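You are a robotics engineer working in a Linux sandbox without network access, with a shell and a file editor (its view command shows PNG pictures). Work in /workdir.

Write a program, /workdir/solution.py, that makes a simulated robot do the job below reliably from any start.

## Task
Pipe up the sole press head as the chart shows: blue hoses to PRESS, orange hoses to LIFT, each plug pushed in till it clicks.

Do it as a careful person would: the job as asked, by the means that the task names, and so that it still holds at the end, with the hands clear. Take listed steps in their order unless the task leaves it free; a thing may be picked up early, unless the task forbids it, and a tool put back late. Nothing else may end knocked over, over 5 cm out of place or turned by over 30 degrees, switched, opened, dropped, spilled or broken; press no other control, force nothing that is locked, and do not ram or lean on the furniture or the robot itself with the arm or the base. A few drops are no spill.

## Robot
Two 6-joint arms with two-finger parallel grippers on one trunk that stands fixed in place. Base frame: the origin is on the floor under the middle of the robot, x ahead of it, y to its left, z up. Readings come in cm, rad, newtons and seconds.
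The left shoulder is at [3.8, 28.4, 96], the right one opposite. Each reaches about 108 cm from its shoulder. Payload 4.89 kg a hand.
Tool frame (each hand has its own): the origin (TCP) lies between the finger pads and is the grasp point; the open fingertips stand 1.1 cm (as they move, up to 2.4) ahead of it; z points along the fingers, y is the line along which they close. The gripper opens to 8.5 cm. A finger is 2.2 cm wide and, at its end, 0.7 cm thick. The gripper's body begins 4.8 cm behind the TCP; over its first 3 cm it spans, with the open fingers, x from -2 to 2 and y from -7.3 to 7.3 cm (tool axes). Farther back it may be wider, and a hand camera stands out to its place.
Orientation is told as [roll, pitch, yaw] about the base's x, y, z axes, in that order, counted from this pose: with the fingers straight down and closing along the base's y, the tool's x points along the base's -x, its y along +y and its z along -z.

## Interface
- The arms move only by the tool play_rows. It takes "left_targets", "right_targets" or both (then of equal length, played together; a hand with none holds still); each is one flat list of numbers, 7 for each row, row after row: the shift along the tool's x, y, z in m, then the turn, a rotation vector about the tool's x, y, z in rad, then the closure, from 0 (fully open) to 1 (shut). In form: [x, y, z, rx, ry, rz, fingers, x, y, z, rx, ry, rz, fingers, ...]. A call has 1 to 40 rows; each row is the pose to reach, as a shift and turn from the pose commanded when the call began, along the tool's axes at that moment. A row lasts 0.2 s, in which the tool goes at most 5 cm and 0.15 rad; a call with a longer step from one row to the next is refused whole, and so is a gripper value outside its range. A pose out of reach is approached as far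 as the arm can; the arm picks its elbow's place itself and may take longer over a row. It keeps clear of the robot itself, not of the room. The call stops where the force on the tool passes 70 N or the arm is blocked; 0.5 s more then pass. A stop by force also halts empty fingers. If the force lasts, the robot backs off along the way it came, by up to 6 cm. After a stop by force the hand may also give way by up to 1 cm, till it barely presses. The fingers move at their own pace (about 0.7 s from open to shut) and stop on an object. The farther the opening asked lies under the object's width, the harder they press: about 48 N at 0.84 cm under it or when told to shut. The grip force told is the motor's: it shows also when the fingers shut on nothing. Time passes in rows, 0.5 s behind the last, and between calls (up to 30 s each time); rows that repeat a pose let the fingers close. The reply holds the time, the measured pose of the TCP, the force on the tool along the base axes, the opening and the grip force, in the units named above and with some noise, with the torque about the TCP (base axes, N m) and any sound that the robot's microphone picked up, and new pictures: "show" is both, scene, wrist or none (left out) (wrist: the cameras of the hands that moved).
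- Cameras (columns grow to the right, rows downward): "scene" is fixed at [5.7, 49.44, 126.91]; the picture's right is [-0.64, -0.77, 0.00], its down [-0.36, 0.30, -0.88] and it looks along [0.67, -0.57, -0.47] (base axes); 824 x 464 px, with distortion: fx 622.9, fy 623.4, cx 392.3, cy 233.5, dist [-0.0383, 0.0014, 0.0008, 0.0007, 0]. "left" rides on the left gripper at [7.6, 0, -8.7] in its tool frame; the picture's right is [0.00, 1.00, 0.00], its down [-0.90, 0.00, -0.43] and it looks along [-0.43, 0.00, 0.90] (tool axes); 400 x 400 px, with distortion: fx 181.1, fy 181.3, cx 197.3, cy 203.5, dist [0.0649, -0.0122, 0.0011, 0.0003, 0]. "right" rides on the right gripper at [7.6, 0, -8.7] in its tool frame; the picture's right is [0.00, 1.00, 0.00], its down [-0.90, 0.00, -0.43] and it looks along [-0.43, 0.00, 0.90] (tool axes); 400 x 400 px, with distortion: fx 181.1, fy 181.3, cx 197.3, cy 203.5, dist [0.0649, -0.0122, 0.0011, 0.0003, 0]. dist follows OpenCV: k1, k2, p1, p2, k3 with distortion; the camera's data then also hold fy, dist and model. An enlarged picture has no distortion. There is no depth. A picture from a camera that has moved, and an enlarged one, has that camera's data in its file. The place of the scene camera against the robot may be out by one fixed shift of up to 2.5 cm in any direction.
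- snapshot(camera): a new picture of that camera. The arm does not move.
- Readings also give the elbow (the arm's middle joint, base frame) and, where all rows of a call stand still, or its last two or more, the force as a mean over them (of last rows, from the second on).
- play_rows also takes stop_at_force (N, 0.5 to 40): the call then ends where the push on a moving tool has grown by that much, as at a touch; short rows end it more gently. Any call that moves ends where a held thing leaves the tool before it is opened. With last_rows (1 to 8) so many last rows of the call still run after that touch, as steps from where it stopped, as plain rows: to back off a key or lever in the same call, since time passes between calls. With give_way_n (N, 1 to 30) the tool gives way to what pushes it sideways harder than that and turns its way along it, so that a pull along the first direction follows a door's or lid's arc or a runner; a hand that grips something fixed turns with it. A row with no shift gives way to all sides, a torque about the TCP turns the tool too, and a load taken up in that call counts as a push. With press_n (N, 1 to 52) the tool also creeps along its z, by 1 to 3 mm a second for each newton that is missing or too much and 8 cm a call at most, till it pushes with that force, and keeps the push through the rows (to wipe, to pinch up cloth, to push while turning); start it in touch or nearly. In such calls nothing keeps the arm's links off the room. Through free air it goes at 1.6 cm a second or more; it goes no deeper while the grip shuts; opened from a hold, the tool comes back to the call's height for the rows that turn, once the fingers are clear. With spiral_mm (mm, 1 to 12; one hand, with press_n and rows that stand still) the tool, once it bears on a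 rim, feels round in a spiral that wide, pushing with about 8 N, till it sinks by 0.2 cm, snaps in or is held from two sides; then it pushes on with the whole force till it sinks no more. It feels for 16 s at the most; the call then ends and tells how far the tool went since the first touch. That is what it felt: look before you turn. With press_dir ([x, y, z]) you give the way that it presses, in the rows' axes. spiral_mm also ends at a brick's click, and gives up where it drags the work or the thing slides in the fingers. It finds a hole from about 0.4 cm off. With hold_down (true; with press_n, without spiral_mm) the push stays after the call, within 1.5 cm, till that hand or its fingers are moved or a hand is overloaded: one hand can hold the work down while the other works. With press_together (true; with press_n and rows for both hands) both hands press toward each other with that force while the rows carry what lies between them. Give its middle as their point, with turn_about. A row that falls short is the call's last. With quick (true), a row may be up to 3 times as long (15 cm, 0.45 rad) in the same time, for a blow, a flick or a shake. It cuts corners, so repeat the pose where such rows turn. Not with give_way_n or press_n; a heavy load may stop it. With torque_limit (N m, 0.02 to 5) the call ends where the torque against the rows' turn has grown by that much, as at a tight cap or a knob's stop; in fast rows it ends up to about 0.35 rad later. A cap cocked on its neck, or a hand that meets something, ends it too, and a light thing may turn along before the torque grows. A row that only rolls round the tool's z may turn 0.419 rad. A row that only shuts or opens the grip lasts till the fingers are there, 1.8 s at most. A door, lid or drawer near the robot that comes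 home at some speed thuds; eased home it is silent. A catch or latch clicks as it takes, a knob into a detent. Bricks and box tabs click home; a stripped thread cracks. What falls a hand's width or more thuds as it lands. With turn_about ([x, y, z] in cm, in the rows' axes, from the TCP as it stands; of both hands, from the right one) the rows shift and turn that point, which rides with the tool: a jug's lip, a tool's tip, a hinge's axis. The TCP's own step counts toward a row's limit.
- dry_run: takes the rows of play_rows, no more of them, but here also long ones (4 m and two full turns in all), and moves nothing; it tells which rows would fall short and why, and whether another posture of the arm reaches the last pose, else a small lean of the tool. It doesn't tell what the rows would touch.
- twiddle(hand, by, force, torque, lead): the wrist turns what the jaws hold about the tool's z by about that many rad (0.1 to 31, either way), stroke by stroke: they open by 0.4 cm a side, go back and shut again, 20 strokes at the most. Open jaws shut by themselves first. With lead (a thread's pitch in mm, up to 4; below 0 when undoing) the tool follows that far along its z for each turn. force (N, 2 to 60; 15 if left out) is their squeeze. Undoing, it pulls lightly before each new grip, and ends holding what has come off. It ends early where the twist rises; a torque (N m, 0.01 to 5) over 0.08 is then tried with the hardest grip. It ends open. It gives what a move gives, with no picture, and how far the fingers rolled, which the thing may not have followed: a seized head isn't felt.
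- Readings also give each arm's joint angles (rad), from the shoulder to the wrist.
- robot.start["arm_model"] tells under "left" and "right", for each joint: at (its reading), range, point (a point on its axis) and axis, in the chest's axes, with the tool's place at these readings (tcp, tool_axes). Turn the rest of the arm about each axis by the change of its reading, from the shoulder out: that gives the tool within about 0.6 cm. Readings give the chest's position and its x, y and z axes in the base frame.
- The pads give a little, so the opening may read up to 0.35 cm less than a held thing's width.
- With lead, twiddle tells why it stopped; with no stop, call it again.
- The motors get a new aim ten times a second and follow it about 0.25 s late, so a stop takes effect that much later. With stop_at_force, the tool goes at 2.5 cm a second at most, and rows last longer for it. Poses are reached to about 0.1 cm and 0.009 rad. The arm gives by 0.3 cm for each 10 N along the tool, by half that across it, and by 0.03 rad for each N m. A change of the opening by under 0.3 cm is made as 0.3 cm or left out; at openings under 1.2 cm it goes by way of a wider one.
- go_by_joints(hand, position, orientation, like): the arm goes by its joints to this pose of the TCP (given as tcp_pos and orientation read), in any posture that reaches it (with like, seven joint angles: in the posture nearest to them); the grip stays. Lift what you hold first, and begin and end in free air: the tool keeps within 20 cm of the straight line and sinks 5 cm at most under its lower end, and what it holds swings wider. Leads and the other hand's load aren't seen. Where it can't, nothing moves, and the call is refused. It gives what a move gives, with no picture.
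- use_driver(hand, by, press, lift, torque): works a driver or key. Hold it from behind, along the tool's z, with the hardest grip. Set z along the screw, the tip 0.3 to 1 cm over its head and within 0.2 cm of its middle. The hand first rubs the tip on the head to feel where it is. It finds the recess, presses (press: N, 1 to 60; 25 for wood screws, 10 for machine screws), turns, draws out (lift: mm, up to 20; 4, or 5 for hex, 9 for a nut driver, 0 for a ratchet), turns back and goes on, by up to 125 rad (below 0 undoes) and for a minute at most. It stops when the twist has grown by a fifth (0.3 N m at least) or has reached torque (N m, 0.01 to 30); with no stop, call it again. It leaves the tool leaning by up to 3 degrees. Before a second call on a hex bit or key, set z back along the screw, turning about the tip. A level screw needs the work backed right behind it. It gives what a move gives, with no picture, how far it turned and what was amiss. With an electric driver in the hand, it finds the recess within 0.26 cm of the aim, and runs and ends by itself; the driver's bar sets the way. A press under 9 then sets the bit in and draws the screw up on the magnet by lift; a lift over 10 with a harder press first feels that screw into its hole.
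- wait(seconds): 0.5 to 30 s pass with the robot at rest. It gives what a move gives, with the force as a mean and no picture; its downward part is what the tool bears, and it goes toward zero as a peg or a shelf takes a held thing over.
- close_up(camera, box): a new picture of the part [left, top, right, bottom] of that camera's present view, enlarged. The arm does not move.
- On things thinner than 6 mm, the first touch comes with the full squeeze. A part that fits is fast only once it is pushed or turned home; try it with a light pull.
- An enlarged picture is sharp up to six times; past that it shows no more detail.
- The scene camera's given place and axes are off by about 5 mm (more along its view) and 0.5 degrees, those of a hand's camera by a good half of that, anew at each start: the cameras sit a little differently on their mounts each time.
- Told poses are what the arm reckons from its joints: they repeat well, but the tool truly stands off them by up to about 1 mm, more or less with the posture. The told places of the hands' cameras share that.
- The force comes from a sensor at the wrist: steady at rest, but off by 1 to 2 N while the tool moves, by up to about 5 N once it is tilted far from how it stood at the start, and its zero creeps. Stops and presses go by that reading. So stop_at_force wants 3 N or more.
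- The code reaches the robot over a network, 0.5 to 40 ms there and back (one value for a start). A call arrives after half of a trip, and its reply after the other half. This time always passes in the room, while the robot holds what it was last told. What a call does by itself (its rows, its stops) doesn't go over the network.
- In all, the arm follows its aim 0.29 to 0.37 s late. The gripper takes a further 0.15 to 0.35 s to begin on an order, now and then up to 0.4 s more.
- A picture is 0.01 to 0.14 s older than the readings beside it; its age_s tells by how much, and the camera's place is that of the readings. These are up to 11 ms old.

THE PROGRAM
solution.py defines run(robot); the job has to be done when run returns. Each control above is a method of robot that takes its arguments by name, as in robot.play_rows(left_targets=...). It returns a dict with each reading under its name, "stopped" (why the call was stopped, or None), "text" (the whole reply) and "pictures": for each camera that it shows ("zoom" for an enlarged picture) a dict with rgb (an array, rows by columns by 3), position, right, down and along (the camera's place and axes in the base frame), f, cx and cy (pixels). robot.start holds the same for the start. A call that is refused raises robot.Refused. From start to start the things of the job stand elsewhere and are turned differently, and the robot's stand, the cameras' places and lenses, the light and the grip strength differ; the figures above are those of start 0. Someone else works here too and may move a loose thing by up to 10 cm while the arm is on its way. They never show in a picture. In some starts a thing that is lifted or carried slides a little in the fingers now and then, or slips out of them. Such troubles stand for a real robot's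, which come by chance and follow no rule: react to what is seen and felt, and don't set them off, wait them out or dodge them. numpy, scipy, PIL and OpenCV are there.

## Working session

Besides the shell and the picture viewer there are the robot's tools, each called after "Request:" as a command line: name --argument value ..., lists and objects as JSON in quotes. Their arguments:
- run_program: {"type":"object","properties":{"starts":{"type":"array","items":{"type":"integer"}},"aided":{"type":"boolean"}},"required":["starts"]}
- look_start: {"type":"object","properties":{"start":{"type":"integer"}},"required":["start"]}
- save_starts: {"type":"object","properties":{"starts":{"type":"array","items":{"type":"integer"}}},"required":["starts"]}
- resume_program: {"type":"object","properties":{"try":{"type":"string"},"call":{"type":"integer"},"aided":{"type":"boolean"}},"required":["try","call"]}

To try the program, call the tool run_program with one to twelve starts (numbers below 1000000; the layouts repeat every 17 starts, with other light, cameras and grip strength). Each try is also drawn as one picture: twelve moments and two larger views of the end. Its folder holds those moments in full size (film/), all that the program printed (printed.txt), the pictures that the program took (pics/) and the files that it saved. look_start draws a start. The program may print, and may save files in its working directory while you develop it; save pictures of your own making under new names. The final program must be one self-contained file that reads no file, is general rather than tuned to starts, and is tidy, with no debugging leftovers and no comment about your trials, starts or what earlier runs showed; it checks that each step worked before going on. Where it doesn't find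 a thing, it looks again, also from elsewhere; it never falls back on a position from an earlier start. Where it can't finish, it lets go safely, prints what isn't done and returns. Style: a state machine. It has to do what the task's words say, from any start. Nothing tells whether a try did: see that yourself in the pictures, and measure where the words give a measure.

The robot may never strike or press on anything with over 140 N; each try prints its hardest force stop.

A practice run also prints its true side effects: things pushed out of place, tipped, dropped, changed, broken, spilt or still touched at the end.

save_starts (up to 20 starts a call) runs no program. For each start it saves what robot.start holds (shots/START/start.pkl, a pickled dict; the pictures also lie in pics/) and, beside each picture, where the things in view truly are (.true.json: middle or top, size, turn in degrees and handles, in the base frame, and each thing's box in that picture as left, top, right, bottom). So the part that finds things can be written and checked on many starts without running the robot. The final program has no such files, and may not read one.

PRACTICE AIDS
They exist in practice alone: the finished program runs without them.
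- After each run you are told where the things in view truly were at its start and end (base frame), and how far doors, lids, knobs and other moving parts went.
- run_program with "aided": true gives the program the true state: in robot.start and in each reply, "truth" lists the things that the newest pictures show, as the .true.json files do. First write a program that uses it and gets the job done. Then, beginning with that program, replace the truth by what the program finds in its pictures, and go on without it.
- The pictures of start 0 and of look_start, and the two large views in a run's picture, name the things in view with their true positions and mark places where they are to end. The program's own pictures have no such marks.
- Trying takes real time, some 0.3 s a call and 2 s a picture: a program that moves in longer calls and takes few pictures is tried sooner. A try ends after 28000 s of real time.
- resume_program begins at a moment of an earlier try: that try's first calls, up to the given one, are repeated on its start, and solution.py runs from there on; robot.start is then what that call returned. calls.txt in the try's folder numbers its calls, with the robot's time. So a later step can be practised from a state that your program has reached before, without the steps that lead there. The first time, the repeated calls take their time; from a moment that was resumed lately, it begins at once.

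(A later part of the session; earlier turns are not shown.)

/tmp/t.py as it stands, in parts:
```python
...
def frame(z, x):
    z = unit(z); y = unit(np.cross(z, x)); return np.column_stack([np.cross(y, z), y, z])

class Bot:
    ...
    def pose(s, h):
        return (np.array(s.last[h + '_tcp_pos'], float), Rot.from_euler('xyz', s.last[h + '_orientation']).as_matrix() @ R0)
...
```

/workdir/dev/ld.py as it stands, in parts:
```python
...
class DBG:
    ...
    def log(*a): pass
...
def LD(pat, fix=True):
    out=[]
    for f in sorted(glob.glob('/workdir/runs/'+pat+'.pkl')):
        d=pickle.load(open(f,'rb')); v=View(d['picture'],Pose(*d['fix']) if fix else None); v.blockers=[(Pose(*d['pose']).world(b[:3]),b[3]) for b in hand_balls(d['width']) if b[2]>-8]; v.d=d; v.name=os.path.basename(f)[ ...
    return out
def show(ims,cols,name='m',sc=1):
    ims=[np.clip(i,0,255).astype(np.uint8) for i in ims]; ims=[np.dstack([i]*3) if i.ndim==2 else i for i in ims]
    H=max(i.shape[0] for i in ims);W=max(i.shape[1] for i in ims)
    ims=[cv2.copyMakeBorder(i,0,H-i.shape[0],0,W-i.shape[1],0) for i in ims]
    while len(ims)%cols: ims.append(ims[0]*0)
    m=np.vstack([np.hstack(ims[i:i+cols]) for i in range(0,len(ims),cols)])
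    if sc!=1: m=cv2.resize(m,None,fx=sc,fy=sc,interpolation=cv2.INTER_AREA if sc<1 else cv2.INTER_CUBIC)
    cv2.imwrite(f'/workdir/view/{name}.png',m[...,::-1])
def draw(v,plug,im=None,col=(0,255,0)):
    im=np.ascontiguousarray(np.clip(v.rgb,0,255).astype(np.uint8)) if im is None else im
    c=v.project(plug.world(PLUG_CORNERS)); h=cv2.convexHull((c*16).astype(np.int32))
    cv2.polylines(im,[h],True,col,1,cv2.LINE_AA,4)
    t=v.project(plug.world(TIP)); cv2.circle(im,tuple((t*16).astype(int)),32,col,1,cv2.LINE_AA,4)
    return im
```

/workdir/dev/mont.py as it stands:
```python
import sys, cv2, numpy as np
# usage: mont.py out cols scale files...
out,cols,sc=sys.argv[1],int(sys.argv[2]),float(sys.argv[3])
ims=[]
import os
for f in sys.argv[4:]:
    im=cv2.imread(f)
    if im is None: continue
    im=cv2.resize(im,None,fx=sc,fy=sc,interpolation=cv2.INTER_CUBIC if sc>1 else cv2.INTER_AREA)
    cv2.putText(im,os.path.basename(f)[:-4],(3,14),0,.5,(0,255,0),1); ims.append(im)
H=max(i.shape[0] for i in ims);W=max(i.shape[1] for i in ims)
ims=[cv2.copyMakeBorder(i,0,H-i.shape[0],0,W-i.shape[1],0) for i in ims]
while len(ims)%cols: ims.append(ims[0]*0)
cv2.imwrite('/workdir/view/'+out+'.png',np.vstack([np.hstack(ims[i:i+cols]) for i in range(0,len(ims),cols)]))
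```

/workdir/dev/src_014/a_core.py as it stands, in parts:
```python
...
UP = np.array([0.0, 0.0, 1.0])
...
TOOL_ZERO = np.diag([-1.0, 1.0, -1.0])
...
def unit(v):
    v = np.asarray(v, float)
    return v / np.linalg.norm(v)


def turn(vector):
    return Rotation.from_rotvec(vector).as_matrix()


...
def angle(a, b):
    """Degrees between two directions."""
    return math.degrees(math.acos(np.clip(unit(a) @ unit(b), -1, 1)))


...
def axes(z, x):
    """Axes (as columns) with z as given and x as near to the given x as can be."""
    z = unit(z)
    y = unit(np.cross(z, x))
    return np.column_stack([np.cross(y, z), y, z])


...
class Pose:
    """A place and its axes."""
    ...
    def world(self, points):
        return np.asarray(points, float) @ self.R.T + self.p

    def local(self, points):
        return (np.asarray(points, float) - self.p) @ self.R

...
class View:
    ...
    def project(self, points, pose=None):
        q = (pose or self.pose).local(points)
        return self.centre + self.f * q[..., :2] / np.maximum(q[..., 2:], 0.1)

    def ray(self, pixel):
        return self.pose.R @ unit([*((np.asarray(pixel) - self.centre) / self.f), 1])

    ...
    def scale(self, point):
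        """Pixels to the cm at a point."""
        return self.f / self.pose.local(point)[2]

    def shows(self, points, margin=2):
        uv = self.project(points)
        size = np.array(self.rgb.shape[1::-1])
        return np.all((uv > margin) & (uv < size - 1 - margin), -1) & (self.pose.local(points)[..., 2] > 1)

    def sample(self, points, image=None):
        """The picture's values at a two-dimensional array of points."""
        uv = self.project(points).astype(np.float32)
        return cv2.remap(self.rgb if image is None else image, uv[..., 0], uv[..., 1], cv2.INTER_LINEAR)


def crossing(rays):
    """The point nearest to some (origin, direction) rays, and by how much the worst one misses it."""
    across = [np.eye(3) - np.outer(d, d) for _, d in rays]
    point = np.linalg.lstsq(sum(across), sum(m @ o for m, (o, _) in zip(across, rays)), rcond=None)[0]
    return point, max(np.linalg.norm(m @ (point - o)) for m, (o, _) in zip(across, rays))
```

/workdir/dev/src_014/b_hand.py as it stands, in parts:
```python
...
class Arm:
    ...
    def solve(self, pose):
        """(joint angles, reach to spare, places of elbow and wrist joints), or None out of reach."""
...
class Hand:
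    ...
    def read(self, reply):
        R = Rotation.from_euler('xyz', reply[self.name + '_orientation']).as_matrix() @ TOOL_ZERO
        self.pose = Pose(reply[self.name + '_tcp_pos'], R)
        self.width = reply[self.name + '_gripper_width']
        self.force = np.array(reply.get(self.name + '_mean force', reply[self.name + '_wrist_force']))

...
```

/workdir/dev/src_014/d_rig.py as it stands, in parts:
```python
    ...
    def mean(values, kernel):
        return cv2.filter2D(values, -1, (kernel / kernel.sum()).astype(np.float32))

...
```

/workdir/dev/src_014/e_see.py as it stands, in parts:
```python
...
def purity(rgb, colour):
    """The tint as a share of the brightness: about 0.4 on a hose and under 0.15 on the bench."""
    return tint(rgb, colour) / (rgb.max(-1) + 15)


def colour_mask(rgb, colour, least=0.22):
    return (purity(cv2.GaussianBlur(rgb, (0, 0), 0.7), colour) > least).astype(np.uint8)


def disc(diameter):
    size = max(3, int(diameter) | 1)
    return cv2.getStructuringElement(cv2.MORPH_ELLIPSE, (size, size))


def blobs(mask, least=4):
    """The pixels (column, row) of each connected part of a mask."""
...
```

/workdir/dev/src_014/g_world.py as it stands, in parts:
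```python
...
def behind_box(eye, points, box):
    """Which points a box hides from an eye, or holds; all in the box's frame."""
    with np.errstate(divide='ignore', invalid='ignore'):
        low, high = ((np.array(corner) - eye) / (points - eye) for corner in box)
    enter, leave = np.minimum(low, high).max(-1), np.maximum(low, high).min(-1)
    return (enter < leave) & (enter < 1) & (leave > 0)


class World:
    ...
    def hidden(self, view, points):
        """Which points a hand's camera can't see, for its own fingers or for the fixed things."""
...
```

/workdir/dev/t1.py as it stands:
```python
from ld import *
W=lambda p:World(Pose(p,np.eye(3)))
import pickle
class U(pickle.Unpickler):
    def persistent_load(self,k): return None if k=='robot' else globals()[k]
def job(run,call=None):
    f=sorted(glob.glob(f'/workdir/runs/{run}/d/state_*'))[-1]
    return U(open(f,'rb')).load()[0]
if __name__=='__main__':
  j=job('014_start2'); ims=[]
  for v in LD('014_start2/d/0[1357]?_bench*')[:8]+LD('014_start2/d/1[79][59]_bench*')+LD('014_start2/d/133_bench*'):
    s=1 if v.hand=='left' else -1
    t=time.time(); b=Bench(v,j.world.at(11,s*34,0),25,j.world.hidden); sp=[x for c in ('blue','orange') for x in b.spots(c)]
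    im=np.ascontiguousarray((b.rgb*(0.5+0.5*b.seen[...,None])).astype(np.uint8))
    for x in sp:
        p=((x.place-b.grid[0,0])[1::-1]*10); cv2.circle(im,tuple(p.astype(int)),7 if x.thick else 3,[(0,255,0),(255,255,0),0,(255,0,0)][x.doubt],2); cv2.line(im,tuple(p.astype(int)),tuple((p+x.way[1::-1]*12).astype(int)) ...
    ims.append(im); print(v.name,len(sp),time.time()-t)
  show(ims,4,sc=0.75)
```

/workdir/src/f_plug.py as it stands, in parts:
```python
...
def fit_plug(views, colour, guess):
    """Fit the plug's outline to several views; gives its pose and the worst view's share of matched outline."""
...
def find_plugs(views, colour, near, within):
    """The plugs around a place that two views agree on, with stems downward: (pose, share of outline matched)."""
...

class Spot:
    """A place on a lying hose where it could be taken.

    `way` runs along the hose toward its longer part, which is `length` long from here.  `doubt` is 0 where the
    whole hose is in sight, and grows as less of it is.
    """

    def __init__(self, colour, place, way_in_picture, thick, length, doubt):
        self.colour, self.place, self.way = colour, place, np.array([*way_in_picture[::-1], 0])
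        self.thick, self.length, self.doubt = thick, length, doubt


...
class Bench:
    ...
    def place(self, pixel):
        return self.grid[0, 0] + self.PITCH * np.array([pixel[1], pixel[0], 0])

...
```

View /workdir/view/m.png

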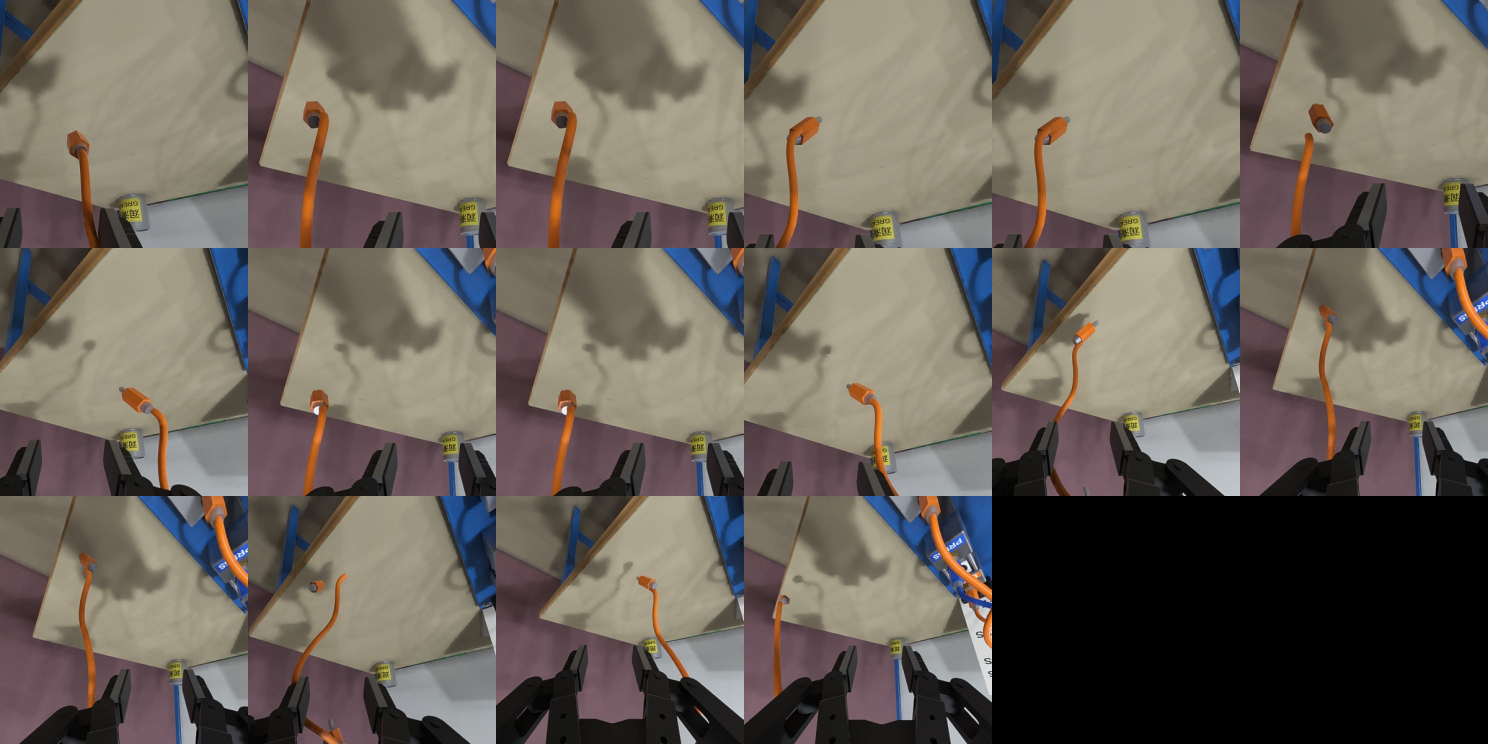

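```bash
cd /workdir/dev; cat > t4.py <<'P'
from t1 import *
for v in LD('014_start2/d/1[3-9]?_[hp]*'):
    t=v.d['truth'] or []
    print(v.name, v.d['t'], [(x['name'],np.array(x['centre']),x['tilt'],x.get('turn')) for x in t if 'plug' in x['name'] and x['centre'][1]<-24], np.array(v.d['other'][0]))
print(t[:2])
P
python3 t4.py | cut -c1-220; sed -n '510,530p' ../runs/014_start2/calls.txt | cut -c1-200; python3 mont.py m 2 1.8 ../runs/014_start2/d/{144,160}_*s.jpg; python3 -c "
import cv2;m=cv2.imread('/workdir/view/m.png');import numpy as np;cv2.imwrite('/workdir/view/m.png',np.hstack([m[:420,700:1250],m[:420,1483+700:1483+1250]]))"
```

```text
130_hover_l 626.7 [('orange hose plug', array([ 64.1, -31.4,  74.7]), 90, None), ('orange hose plug', array([ 69. , -32.6,  74.7]), 90, None)] [ 51.96 -35.95 110.  ]
138_pick_r 657.2 [('orange hose plug', array([ 64.1, -31.4,  74.7]), 90, None), ('orange hose plug', array([ 69. , -32.6,  74.7]), 90, None)] [ 52.03  36.14 110.01]
139_hang_l 680.2 [('orange hose plug', array([ 70. , -33. ,  81.1]), 5, None), ('orange hose plug', array([ 64.4, -39.1, 110.6]), 75, None)] [ 64.64 -38.76 112.48]
140_hang_l 681.9 [('orange hose plug', array([ 70. , -33.1,  81.1]), 5, None), ('orange hose plug', array([ 64.4, -39.1, 110.6]), 75, None)] [ 64.65 -38.76 112.48]
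141_pre_l 683.5 [('orange hose plug', array([ 70. , -33.1,  81.1]), 5, None), ('orange hose plug', array([ 64.4, -39.1, 110.6]), 75, None)] [ 64.63 -38.78 112.48]
142_held_l 686.8 [('orange hose plug', array([ 71. , -33.9,  81.2]), 6, None), ('orange hose plug', array([ 64.4, -39.1, 110.6]), 75, None)] [ 64.64 -38.77 112.48]
145_hang_r 699.2 [('orange hose plug', array([ 66.9, -27.3, 107.4]), 13, None), ('orange hose plug', array([ 68. , -33.7,  84.1]), 10, None)] [ 66.11 -26.43 109.97]
146_hang_r 700.8 [('orange hose plug', array([ 66.9, -27.3, 107.3]), 13, None), ('orange hose plug', array([ 68.1, -33.8,  83.9]), 10, None)] [ 66.11 -26.43 109.96]
147_pre_r 702.4 [('orange hose plug', array([ 67. , -27.3, 107.4]), 13, None), ('orange hose plug', array([ 68.1, -33.8,  83.9]), 10, None)] [ 66.13 -26.44 109.98]
149_hang_r 716.9 [('orange hose plug', array([ 67.1, -27.3, 108.9]), 13, None), ('orange hose plug', array([ 68.4, -33. ,  84.2]), 10, None)] [ 66.27 -26.44 111.52]
150_hang_r 718.4 [('orange hose plug', array([ 67.1, -27.3, 108.9]), 13, None), ('orange hose plug', array([ 68.4, -33. ,  84.2]), 10, None)] [ 66.24 -26.43 111.5 ]
151_pre_r 720.0 [('orange hose plug', array([ 67.1, -27.3, 108.9]), 13, None), ('orange hose plug', array([ 68.4, -33. ,  84.2]), 10, None)] [ 66.26 -26.43 111.53]
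152_pre_r 722.0 [('orange hose plug', array([ 67.1, -27.3, 108.9]), 13, None), ('orange hose plug', array([ 68.4, -33. ,  84.2]), 10, None)] [ 66.26 -26.43 111.52]
153_pre_r 723.9 [('orange hose plug', array([ 67.1, -27.3, 108.9]), 13, None), ('orange hose plug', array([ 68.4, -33. ,  84.2]), 10, None)] [ 66.26 -26.44 111.52]
155_hang_r 735.4 [('orange hose plug', array([ 67.1, -27.3, 108.9]), 13, None), ('orange hose plug', array([ 68.4, -33. ,  84.2]), 10, None)] [ 66.23 -26.44 111.52]
156_hang_r 736.9 [('orange hose plug', array([ 67. , -27.3, 108.9]), 13, None), ('orange hose plug', array([ 68.4, -33. ,  84.2]), 10, None)] [ 66.22 -26.43 111.51]
157_hang_r 738.6 [('orange hose plug', array([ 67.1, -27.4, 108.9]), 13, None), ('orange hose plug', array([ 68.4, -33. ,  84.2]), 10, None)] [ 66.23 -26.45 111.53]
158_pre_r 740.2 [('orange hose plug', array([ 67. , -27.3, 108.9]), 13, None), ('orange hose plug', array([ 68.4, -33. ,  84.2]), 10, None)] [ 66.2  -26.42 111.51]
159_held_r 743.5 [('orange hose plug', array([ 67. , -27.3, 108.9]), 13, None), ('orange hose plug', array([ 69.4, -32.5,  83.9]), 11, None)] [ 66.16 -26.45 111.49]
161_hang_l 754.9 [('orange hose plug', array([ 61.5, -33.7,  86.8]), 43, None), ('orange hose plug', array([ 65. , -38.3, 106.3]), 22, None)] [ 64.7  -38.71 109.01]
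162_hang_l 756.6 [('orange hose plug', array([ 62.9, -30.5,  84. ]), 38, None), ('orange hose plug', array([ 65. , -38.2, 106.3]), 22, None)] [ 64.7  -38.7  109.01]
163_hang_l 758.2 [('orange hose plug', array([ 61. , -32.8,  85.3]), 41, None), ('orange hose plug', array([ 65. , -38.3, 106.3]), 22, None)] [ 64.68 -38.72 109.02]
164_hang_l 759.7 [('orange hose plug', array([ 63.1, -33.9,  83.8]), 47, None), ('orange hose plug', array([ 65. , -38.2, 106.3]), 22, None)] [ 64.7  -38.7  109.01]
165_hang_l 765.5 [('orange hose plug', array([ 65.8, -30.8,  87.8]), 38, None), ('orange hose plug', array([ 65. , -38.2, 111.3]), 22, None)] [ 64.73 -38.7  113.99]
166_hang_l 767.2 [('orange hose plug', array([ 63.2, -32.5,  87.6]), 42, None), ('orange hose plug', array([ 65. , -38.2, 111.3]), 22, None)] [ 64.73 -38.69 113.99]
167_hang_l 768.9 [('orange hose plug', array([ 64.4, -32.5,  87.4]), 42, None), ('orange hose plug', array([ 65. , -38.3, 111.3]), 22, None)] [ 64.71 -38.71 113.99]
168_hang_l 770.4 [('orange hose plug', array([ 64.1, -32.3,  87.3]), 41, None), ('orange hose plug', array([ 65.1, -38.2, 111.3]), 22, None)] [ 64.74 -38.69 113.99]
169_hang_l 777.3 [('orange hose plug', array([ 61.5, -33.5,  80. ]), 46, None), ('orange hose plug', array([ 65. , -38.3, 101.3]), 22, None)] [ 64.68 -38.74 103.99]
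170_hang_l 779.0 [('orange hose plug', array([ 63. , -32.3,  78. ]), 46, None), ('orange hose plug', array([ 65. , -38.3, 101.3]), 22, None)] [ 64.7  -38.72 103.99]
171_hang_l 780.6 [('orange hose plug', array([ 63.4, -31.6,  80. ]), 50, None), ('orange hose plug', array([ 65. , -38.3, 101.3]), 22, None)] [ 64.68 -38.75 103.99]
172_hang_l 782.1 [('orange hose plug', array([ 61.7, -36.3,  76.6]), 47, None), ('orange hose plug', array([ 65. , -38.3, 101.3]), 22, None)] [ 64.7  -38.72 103.99]
173_hang_l 787.9 [('orange hose plug', array([ 65.5, -32.4,  81.5]), 40, None), ('orange hose plug', array([ 65. , -38.3, 106.2]), 22, None)] [ 64.7  -38.75 108.96]
174_hang_l 789.6 [('orange hose plug', array([ 60.7, -39.6,  83.7]), 63, None), ('orange hose plug', array([ 65. , -38.3, 106.2]), 22, None)] [ 64.72 -38.74 108.97]
175_hang_l 791.2 [('orange hose plug', array([ 58.9, -34.9,  84. ]), 31, None), ('orange hose plug', array([ 65. , -38.3, 106.2]), 22, None)] [ 64.69 -38.76 108.96]
176_hang_l 792.7 [('orange hose plug', array([ 62.3, -33. ,  81.8]), 43, None), ('orange hose plug', array([ 65. , -38.3, 106.2]), 22, None)] [ 64.72 -38.73 108.96]
184_pick_r 821.4 [('orange hose plug', array([ 65.9, -27. ,  74.8]), 81, None)] [ 52.11  35.97 109.93]
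185_hang_l 840.7 [('orange hose plug', array([ 64.3, -39.2, 110.6]), 66, None), ('orange hose plug', array([ 69.9, -37.6,  82.7]), 41, None)] [ 64.59 -38.75 112.48]
186_hang_l 842.2 [('orange hose plug', array([ 64.3, -39.2, 110.6]), 66, None), ('orange hose plug', array([ 69.9, -37.3,  82.6]), 41, None)] [ 64.61 -38.74 112.47]
187_hang_l 848.5 [('orange hose plug', array([ 62.3, -34.8, 112.6]), 66, None), ('orange hose plug', array([ 67.9, -32.9,  84.6]), 41, None)] [ 62.66 -34.27 114.47]
188_hang_l 850.2 [('orange hose plug', array([ 62.3, -34.7, 112.6]), 66, None), ('orange hose plug', array([ 67.9, -32.9,  84.6]), 41, None)] [ 62.67 -34.26 114.47]
189_hang_l 855.5 [('orange hose plug', array([ 62.5, -34.8, 112.6]), 66, None), ('orange hose plug', array([ 67.9, -32.9,  84.6]), 41, None)] [ 62.82 -34.32 114.54]
190_hang_l 857.2 [('orange hose plug', array([ 62.5, -34.8, 112.6]), 66, None), ('orange hose plug', array([ 67.9, -32.9,  84.6]), 41, None)] [ 62.83 -34.32 114.54]
191_hang_l 862.4 [('orange hose plug', array([ 62.6, -34.9, 112.7]), 66, None), ('orange hose plug', array([ 68. , -32.9,  84.6]), 42, None)] [ 62.9  -34.37 114.61]
192_hang_l 864.2 [('orange hose plug', array([ 62.6, -34.8, 112.7]), 66, None), ('orange hose plug', array([ 68. , -32.9,  84.6]), 42, None)] [ 62.9  -34.36 114.61]
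[{'name': 'blue air hose', 'centre': [73.1, 5.1, 91.5], 'corners': [[77.1, 6.3, 89.1], [77.5, 7.1, 85.6], [68.5, 6.0, 83.9], [71.0, 2.6, 95.8]], 'top_z': 98.4}, {'name': 'blue hose plug', 'centre': [77.5, 7.0, 82.3], 'si
510 743.5 s close_up
511 748.4 s play_rows
512 748.5 s snapshot
513 750.0 s play_rows
514 751.1 s play_rows
515 752.3 s play_rows
516 754.9 s wait
517 754.9 s close_up
518 756.6 s play_rows
519 756.6 s close_up
520 758.2 s play_rows
521 758.2 s close_up
522 759.7 s play_rows
523 759.7 s close_up
524 761.4 s play_rows
525 762.9 s play_rows
526 765.5 s wait
527 765.5 s close_up
528 767.2 s play_rows
529 767.2 s close_up
530 768.9 s play_rows
```

View /workdir/view/m.png

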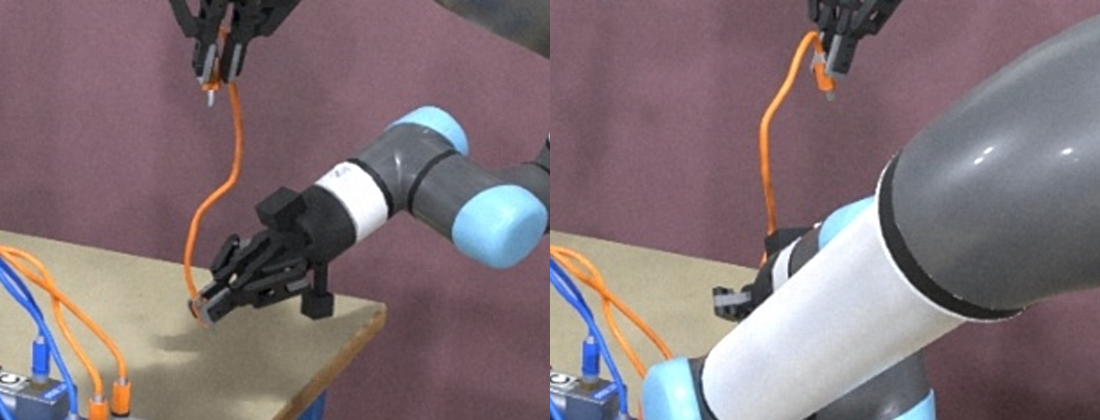

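```bash
cd /workdir/dev; cat > t5.py <<'P'
from t1 import *
import re
def cases(run):
    V=LD(run+'/d/*_[hp][ar][ne][g_]*'); V=[v for v in V if '_hang' in v.name or '_pre' in v.name]
    for i,v in enumerate(V):
        if '_pre' in v.name and '_hang' in V[i-1].name: yield V[i-2],V[i-1],v
def truth(v,p):
    t=[x for x in (v.d['truth'] or []) if 'plug' in x['name']]
    t=[x for x in t if np.linalg.norm(np.array(x['centre'])-p.p)<3]
    return t[0] if t else None
if __name__=='__main__':
  ims=[]
  for run in ('014_start0','014_start2'):
    j=job(run)
    for a,b,c in cases(run):
        near=Pose(*c.d['pose']).world([0,0,5]); col=c.d['colour']
        t0=time.time()
        f=[x for x in find_plugs([a,b],col,near,10) if x[0].p[2]>77]
        if not f: print(c.name,'none'); continue
        p,m=fit_plug([a,b,c],col,f[0][0]); t=truth(c,p)
        print(run,c.name,'m %.2f %.2f'%(f[0][1],m),p.R[:,2],'tilt %.1f'%angle(p.R[:,2],-UP), t and (t['tilt'],p.world([0,0,.7])-t['centre']),round(time.time()-t0,1))
        if c.name[:3] in('016','147','151','158','023','087'):
          for v in (a,b,c):
            im=draw(v,p); u=v.project(p.p); r=int(3.3*v.scale(p.p)); M=np.float32([[150/r,0,150-u[0]*150/r],[0,150/r,150-u[1]*150/r]])
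            ims.append(cv2.warpAffine(im,M,(300,300),flags=cv2.INTER_CUBIC))
  show(ims,6,sc=0.85)
P
python3 t5.py
```

```text
Traceback (most recent call last):
  File "/workdir/dev/t5.py", line 15, in <module>
    for a,b,c in cases(run):
                 ~~~~~^^^^^
  File "/workdir/dev/t5.py", line 4, in cases
    V=LD(run+'/d/*_[hp][ar][ne][g_]*'); V=[v for v in V if '_hang' in v.name or '_pre' in v.name]
  File "/workdir/dev/ld.py", line 14, in LD
    d=pickle.load(open(f,'rb')); v=View(d['picture'],Pose(*d['fix']) if fix else None); v.blockers=[(Pose(*d['pose']).world(b[:3]),b[3]) for b in hand_balls(d['width']) if b[2]>-8]; v.d=d; v.name=os.path.basename(f)[:-4]; v.hand=d['hand']; out.append(v)
_pickle.UnpicklingError: A load persistent id instruction was encountered, but no persistent_load function was specified.
```

View /workdir/view/m.png

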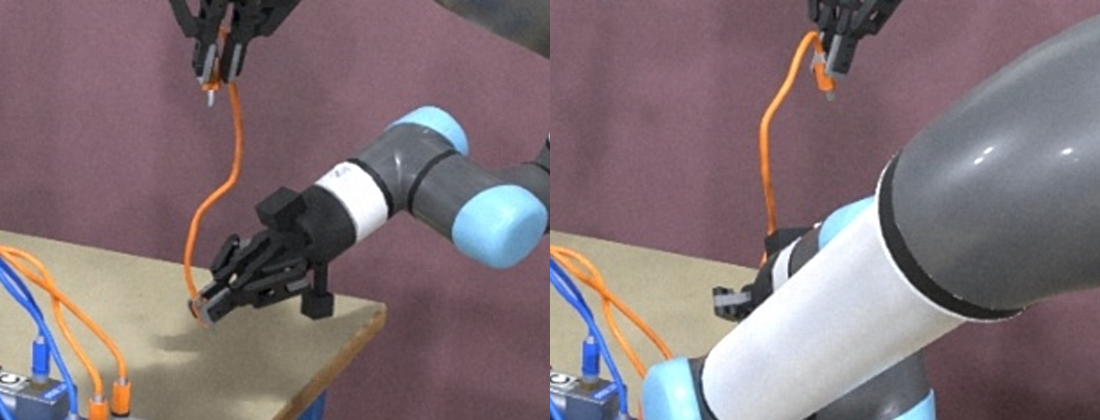

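```bash
cd /workdir/dev; sed -i "s#/d/\*_\[hp\]\[ar\]\[ne\]\[g_\]\*#/d/[0-9]*_[hp][ar][ne][g_]*#" t5.py; python3 t5.py
```

```text
014_start0 016_pre_r m 0.51 0.49 [-0.15 -0.04 -0.99] tilt 9.1 (5, array([ 0.26,  0.26, -0.21])) 0.4
014_start0 022_pre_l m 0.86 0.81 [ 0.04 -0.16 -0.99] tilt 9.4 (9, array([-0.02,  0.04,  0.11])) 0.1
014_start2 017_pre_l m 0.84 0.84 [-0.07 -0.04 -1.  ] tilt 4.4 (4, array([ 0.13, -0.14, -0.17])) 0.1
014_start2 023_pre_r m 0.62 0.64 [-0.2   0.07 -0.98] tilt 12.1 (7, array([ 0.11,  0.08, -0.16])) 0.2
014_start2 039_pre_r m 0.68 0.60 [-0.1   0.03 -0.99] tilt 6.2 (5, array([ 0.04,  0.18, -0.07])) 0.2
014_start2 044_pre_l m 0.85 0.78 [-0.02 -0.12 -0.99] tilt 7.2 (7, array([ 0.19, -0.02, -0.17])) 0.5
014_start2 063_pre_l m 0.80 0.74 [-0.09 -0.03 -1.  ] tilt 5.3 None 0.3
014_start2 068_pre_r m 0.73 0.73 [-0.02  0.13 -0.99] tilt 7.7 None 0.8
014_start2 087_pre_r m 0.79 0.25 [-0.08  0.03 -1.  ] tilt 5.1 (5, array([ 0.06,  0.03, -0.01])) 0.1
014_start2 094_pre_l m 0.86 0.80 [-0.05 -0.14 -0.99] tilt 8.6 (8, array([ 0.24, -0.03, -0.13])) 0.1
014_start2 112_pre_r m 0.73 0.58 [-0.11 -0.03 -0.99] tilt 6.6 (5, array([ 0.13,  0.07, -0.06])) 0.2
014_start2 117_pre_l m 0.82 0.51 [ 0.02 -0.16 -0.99] tilt 9.4 (9, array([ 0.15, -0.09, -0.15])) 0.1
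014_start2 141_pre_l m 0.84 0.76 [-0.02 -0.08 -1.  ] tilt 4.9 (5, array([ 0.17, -0.01, -0.12])) 0.1
014_start2 147_pre_r m 0.69 0.47 [-0.45 -0.03 -0.89] tilt 27.0 (10, array([-0.18,  0.02, -0.16])) 0.3
014_start2 151_pre_r m 0.48 0.67 [-0.22  0.05 -0.97] tilt 12.9 (10, array([ 0.05,  0.08, -0.  ])) 0.6
014_start2 158_pre_r m 0.51 0.51 [-0.17  0.05 -0.98] tilt 10.5 (10, array([ 0.35,  0.2 , -0.29])) 0.4
```

View /workdir/view/m.png

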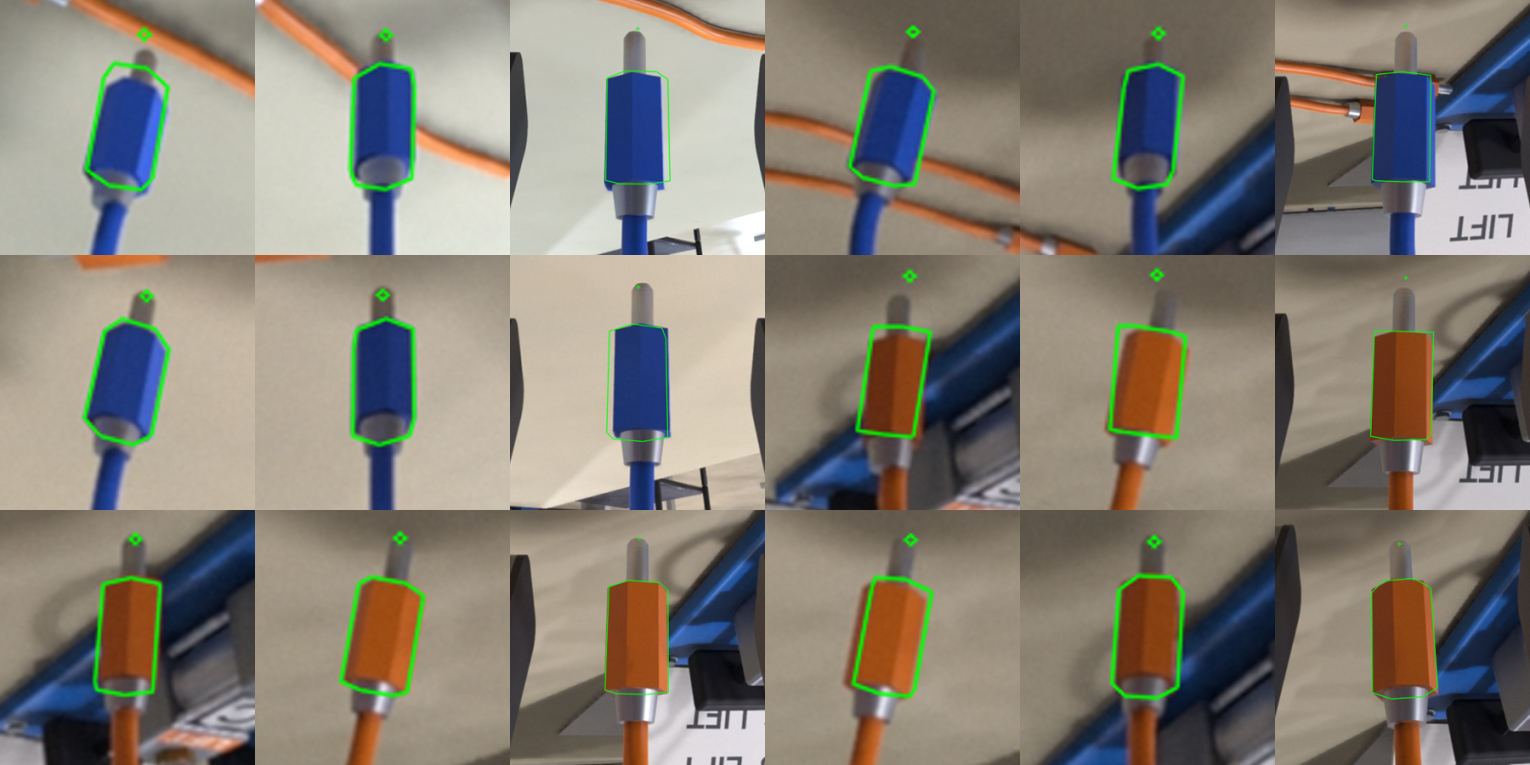

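```bash
cd /workdir/src; python3 - <<'P'
s=open('f_plug.py').read()
b=s.index("class Spot:")
s='''
# ---------------------------------------------------------------- seeing plugs

# A plug's pose is the middle of its hexagonal body, with z toward the tip of its stem.
HALF_BODY, STEM = 1.3, 1.4
TIP = np.array([0, 0, HALF_BODY + STEM])
HOSE_LENGTH = 33.0

# A well-taken plug is slanted from the fingers toward the camera's side; GRIP is its pose in the tool frame.
SLANT = 42.0
FINGER_CORNER = np.array([1.1, 0, 2.35])
GRIP = Pose(FINGER_CORNER, turn([0, math.radians(SLANT), 0])) @ Pose([-0.2, 0, -0.9], np.eye(3))


def plug_profile(away, radius, pitch):
    """Weights over the picture of a plug whose axis runs down the rows and leads away from the eye by a sine.

    They are for its colour, for its edges across the rows and for those across the columns.
    """
    half = np.round(np.array([1.0, 2.9]) / pitch).astype(int)
    around = np.linspace(0, 2 * math.pi, 40)

    def solid(*sections):
        points = np.vstack([np.column_stack([r * np.cos(around), z * math.sqrt(1 - away ** 2) + r * flat * np.sin(around)])
                            for z, r, flat in sections])
        mask = np.zeros(4 * (2 * half[::-1] + 1), np.uint8)
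        cv2.fillConvexPoly(mask, cv2.convexHull(np.int32(4 * (points / pitch + half + 0.5))), 1)
        return cv2.resize(np.float32(mask), None, fx=0.25, fy=0.25, interpolation=cv2.INTER_AREA)

    stem = solid((HALF_BODY, 0.27, away), (TIP[2] - 0.27, 0.27, 1))
    body = solid((-HALF_BODY, radius, away), (HALF_BODY, radius, away))
    ferrule = solid((-HALF_BODY - 0.8, 0.42, away), (-HALF_BODY, 0.5, away))
    coloured = body * (1 - (ferrule if away > 0 else stem))
    whole = np.max([stem, body, ferrule], 0)
    return [coloured * pitch ** 2] + [np.maximum(*(abs(np.gradient(mask, axis=axis)) for mask in (whole, coloured))) * pitch
                                      for axis in (0, 1)]


def edge_crests(rgb):
    """How far each pixel is the crest of an edge across the rows, and of one across the columns: 0 to 1."""
    smooth = cv2.GaussianBlur(rgb, (0, 0), 1.0)
    slopes = [np.linalg.norm(np.gradient(smooth, axis=axis), axis=-1) for axis in (0, 1)]
    highest = cv2.dilate(np.hypot(*slopes), disc(7))
    return [(slope / (highest + 1.5)) ** 2 for slope in slopes]


def match_plug(view, colour, guess, reach, swing, hidden=None):
    """Shift a plug across a view by up to `reach`, and turn it by up to `swing` degrees, to where it fits best.

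    Gives its pose and a score, which is about the length of outline that fits.
    """
    pitch = max(0.03, 0.6 / view.scale(guess.p))
    sight = unit(guess.p - view.pose.p)
    facing = axes(sight, np.cross(guess.R[:, 2], sight))
    profiles = [plug_profile(sight @ guess.R[:, 2], radius, pitch) for radius in (0.71, 0.78)]
    steps = round(reach / pitch)
    rows, columns = (np.arange(-steps - size // 2, steps + size // 2 + 1) for size in profiles[0][0].shape)
    flat = pitch * np.stack([*np.meshgrid(columns, rows), np.zeros((len(rows), len(columns)))], -1)

    def fit(degrees):
        turned = turn(math.radians(degrees) * sight)
        plane = Pose(guess.p, turned @ facing)
        points = plane.world(flat)
        rgb = view.sample(points)
        seen = view.shows(points) & ~(hidden(points) if hidden else np.False_)
        clues = [np.clip(purity(rgb, colour) / 0.1 - 2, -1, 1)] + [crest - 0.2 for crest in edge_crests(rgb)]
        score = np.max([sum(cv2.matchTemplate(np.float32(clue * seen), np.float32(weights), cv2.TM_CCORR)
                            for clue, weights in zip(clues, profile)) for profile in profiles], 0)
        row, column = np.unravel_index(score.argmax(), score.shape)
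        return score.max(), degrees, Pose(plane.world(pitch * np.array([column - steps, row - steps, 0])), turned @ guess.R)

    best = max(map(fit, np.arange(-swing, swing + 1, 4)), key=lambda found: found[0])
    score, _, plug = max(map(fit, best[1] + np.arange(-3, 3.1, 0.75)), key=lambda found: found[0])
    return plug, score


def fit_plug(views, colour, guess, swing):
    """A plug's pose by several views, the worst view's score, and how far the views disagree on its place."""
    plugs, scores = zip(*(match_plug(view, colour, guess, 0.7, swing) for view in views))
    rays = [(view.pose.p, unit(plug.p - view.pose.p)) for view, plug in zip(views, plugs)]
    middle, miss = crossing(rays)
    across = np.array([np.cross(way, plug.R[:, 2]) for (_, way), plug in zip(rays, plugs)])
    axis = np.linalg.solve(across.T @ across + 0.005 * np.eye(3), guess.R[:, 2])
    return Pose(middle, axes(axis, guess.R[:, 0])), min(scores), miss


def plug_blobs(view, colour, near):
    """The middles of the patches of a hose colour that are as thick and as large as a plug near a place."""
    scale = view.scale(near)
    mask = cv2.morphologyEx(colour_mask(view.rgb, colour), cv2.MORPH_OPEN, disc(0.85 * scale))
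    return [blob.mean(0) for blob in blobs(mask, scale ** 2) if len(blob) < 12 * scale ** 2]


def find_hanging_plug(views, colour, near, within, floor):
    """The lowest plug that two views show hanging at rest around a place and over a floor, or None."""
    places = [crossing([(view.pose.p, view.ray(pixel)) for view, pixel in zip(views, pair)])
              for pair in itertools.product(*(plug_blobs(view, colour, near) for view in views))]
    for middle, miss in sorted(places, key=lambda place: place[0][2]):
        if miss > 0.4 or middle[2] < floor or np.linalg.norm(middle - near) > within:
            continue
        plug = Pose(middle, TOOL_ZERO)
        for swing in (64, 12, 4):
            plug, score, miss = fit_plug(views, colour, plug, swing)
        DBG.log('  candidate', plug.p - near, plug.R[:, 2], score, miss)
        if score > 4.5 and miss < 0.2:
            return plug
    return None


def gauge_plug(view, colour, tool, opening):
    """Where a held plug sits in the tool frame, by what a view from the side shows of it past the finger, or None."""
    eye = tool.local(view.pose.p)
    low, high = np.sort(np.sign(eye[1]) * (opening / 2 + np.array([-0.05, 0.8])))
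    finger = ((-FINGER_CORNER[0] - 0.12, low, -8), (FINGER_CORNER[0] + 0.12, high, FINGER_CORNER[2] + 0.12))
    plug, score = match_plug(view, colour, tool @ GRIP, 1.6, 28,
                             lambda points: behind_box(eye, 2 * tool.local(points) - eye, finger))
    DBG.raw = score
    if score < 1.8:
        return None
    rays = tool.local(plug.world([[0, 0, HALF_BODY], TIP])) - eye
    shoulder, tip = eye - rays * eye[1] / rays[:, 1:2]
    return Pose(shoulder - HALF_BODY * unit(tip - shoulder), axes(tip - shoulder, GRIP.R[:, 0]))


# ---------------------------------------------------------------- seeing hoses on the bench

'''+s[b:]
open('f_plug.py','w').write(s)
s=open('../dev/ld.py').read()
s=s.replace("def draw(","PLUG_CORNERS = np.array([[.78 * math.cos(k * math.pi / 6), .78 * math.sin(k * math.pi / 6), z] for z in (-1.3, 1.3) for k in range(12)])\ndef draw(")
open('../dev/ld.py','w').write(s)
P
cd ../dev; python3 - <<'P'
s=open('t5.py').read()
a=s.index("        f=[x for x"); b=s.index("        if c.name[:3] in")
s=s[:a]+'''        f=find_hanging_plug([a,b],col,near,10,77)
        if not f: print(c.name,'none'); continue
        _,s2,m2=fit_plug([a,b],col,f,4)
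        p,sc,m=fit_plug([a,b,c],col,f,8); t=truth(c,p)
        print(run,c.name,'s %.1f %.1f miss %.2f %.2f'%(s2,sc,m2,m),p.R[:,2],'tilt %.1f %.1f'%(angle(f.R[:,2],-UP),angle(p.R[:,2],-UP)), t and (t['tilt'],p.world([0,0,.7])-t['centre']),round(time.time()-t0,1))
'''+s[b:]
open('t5.py','w').write(s)
P
python3 t5.py
```

```text
014_start0 016_pre_r s 6.3 6.3 miss 0.18 0.21 [-0.09  0.05 -1.  ] tilt 5.7 5.7 (5, array([ 0.43,  0.34, -0.13])) 1.7
014_start0 022_pre_l s 6.1 6.1 miss 0.02 0.04 [ 0.05 -0.16 -0.99] tilt 9.6 9.7 (9, array([0.04, 0.02, 0.13])) 1.9
014_start2 017_pre_l s 6.1 6.1 miss 0.00 0.03 [-0.07 -0.05 -1.  ] tilt 4.3 4.7 (4, array([ 0.17, -0.16, -0.16])) 1.7
014_start2 023_pre_r s 5.9 5.9 miss 0.06 0.08 [ 0.    0.13 -0.99] tilt 7.5 7.6 (7, array([ 0.12,  0.08, -0.05])) 1.6
014_start2 039_pre_r s 5.8 5.8 miss 0.06 0.06 [-0.1   0.02 -0.99] tilt 5.7 6.0 (5, array([ 0.01,  0.1 , -0.03])) 1.6
014_start2 044_pre_l s 6.5 6.5 miss 0.05 0.05 [ 0.   -0.13 -0.99] tilt 7.3 7.7 (7, array([ 0.21, -0.01, -0.16])) 1.6
014_start2 063_pre_l s 6.4 6.4 miss 0.05 0.06 [-0.09 -0.03 -1.  ] tilt 4.9 5.1 None 1.3
014_start2 068_pre_r s 5.4 5.4 miss 0.00 0.10 [-0.01  0.14 -0.99] tilt 7.5 8.0 None 1.8
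014_start2 087_pre_r s 7.0 7.0 miss 0.04 0.06 [-0.09  0.02 -1.  ] tilt 4.7 5.5 (5, array([0.02, 0.03, 0.03])) 1.8
014_start2 094_pre_l s 6.3 6.3 miss 0.00 0.04 [-0.02 -0.14 -0.99] tilt 8.2 8.4 (8, array([ 0.32, -0.05, -0.14])) 1.7
014_start2 112_pre_r s 7.6 7.6 miss 0.02 0.05 [-0.08  0.03 -1.  ] tilt 5.1 5.0 (5, array([ 0.11,  0.07, -0.04])) 1.3
014_start2 117_pre_l s 6.3 6.3 miss 0.02 0.08 [ 0.02 -0.17 -0.99] tilt 9.7 9.8 (9, array([ 0.17, -0.07, -0.13])) 1.7
014_start2 141_pre_l s 6.3 6.3 miss 0.04 0.05 [ 0.   -0.08 -1.  ] tilt 4.8 4.8 (5, array([ 0.16, -0.03, -0.08])) 1.6
014_start2 147_pre_r s 6.6 6.6 miss 0.06 0.10 [-0.13  0.07 -0.99] tilt 8.6 8.6 (10, array([ 0.08,  0.13, -0.01])) 1.9
014_start2 151_pre_r s 6.6 6.6 miss 0.04 0.05 [-0.16  0.06 -0.99] tilt 8.8 9.5 (10, array([0.04, 0.09, 0.01])) 1.7
014_start2 158_pre_r s 6.3 6.3 miss 0.04 0.04 [-0.14  0.07 -0.99] tilt 8.3 8.7 (10, array([ 0.1 ,  0.04, -0.04])) 1.7
```

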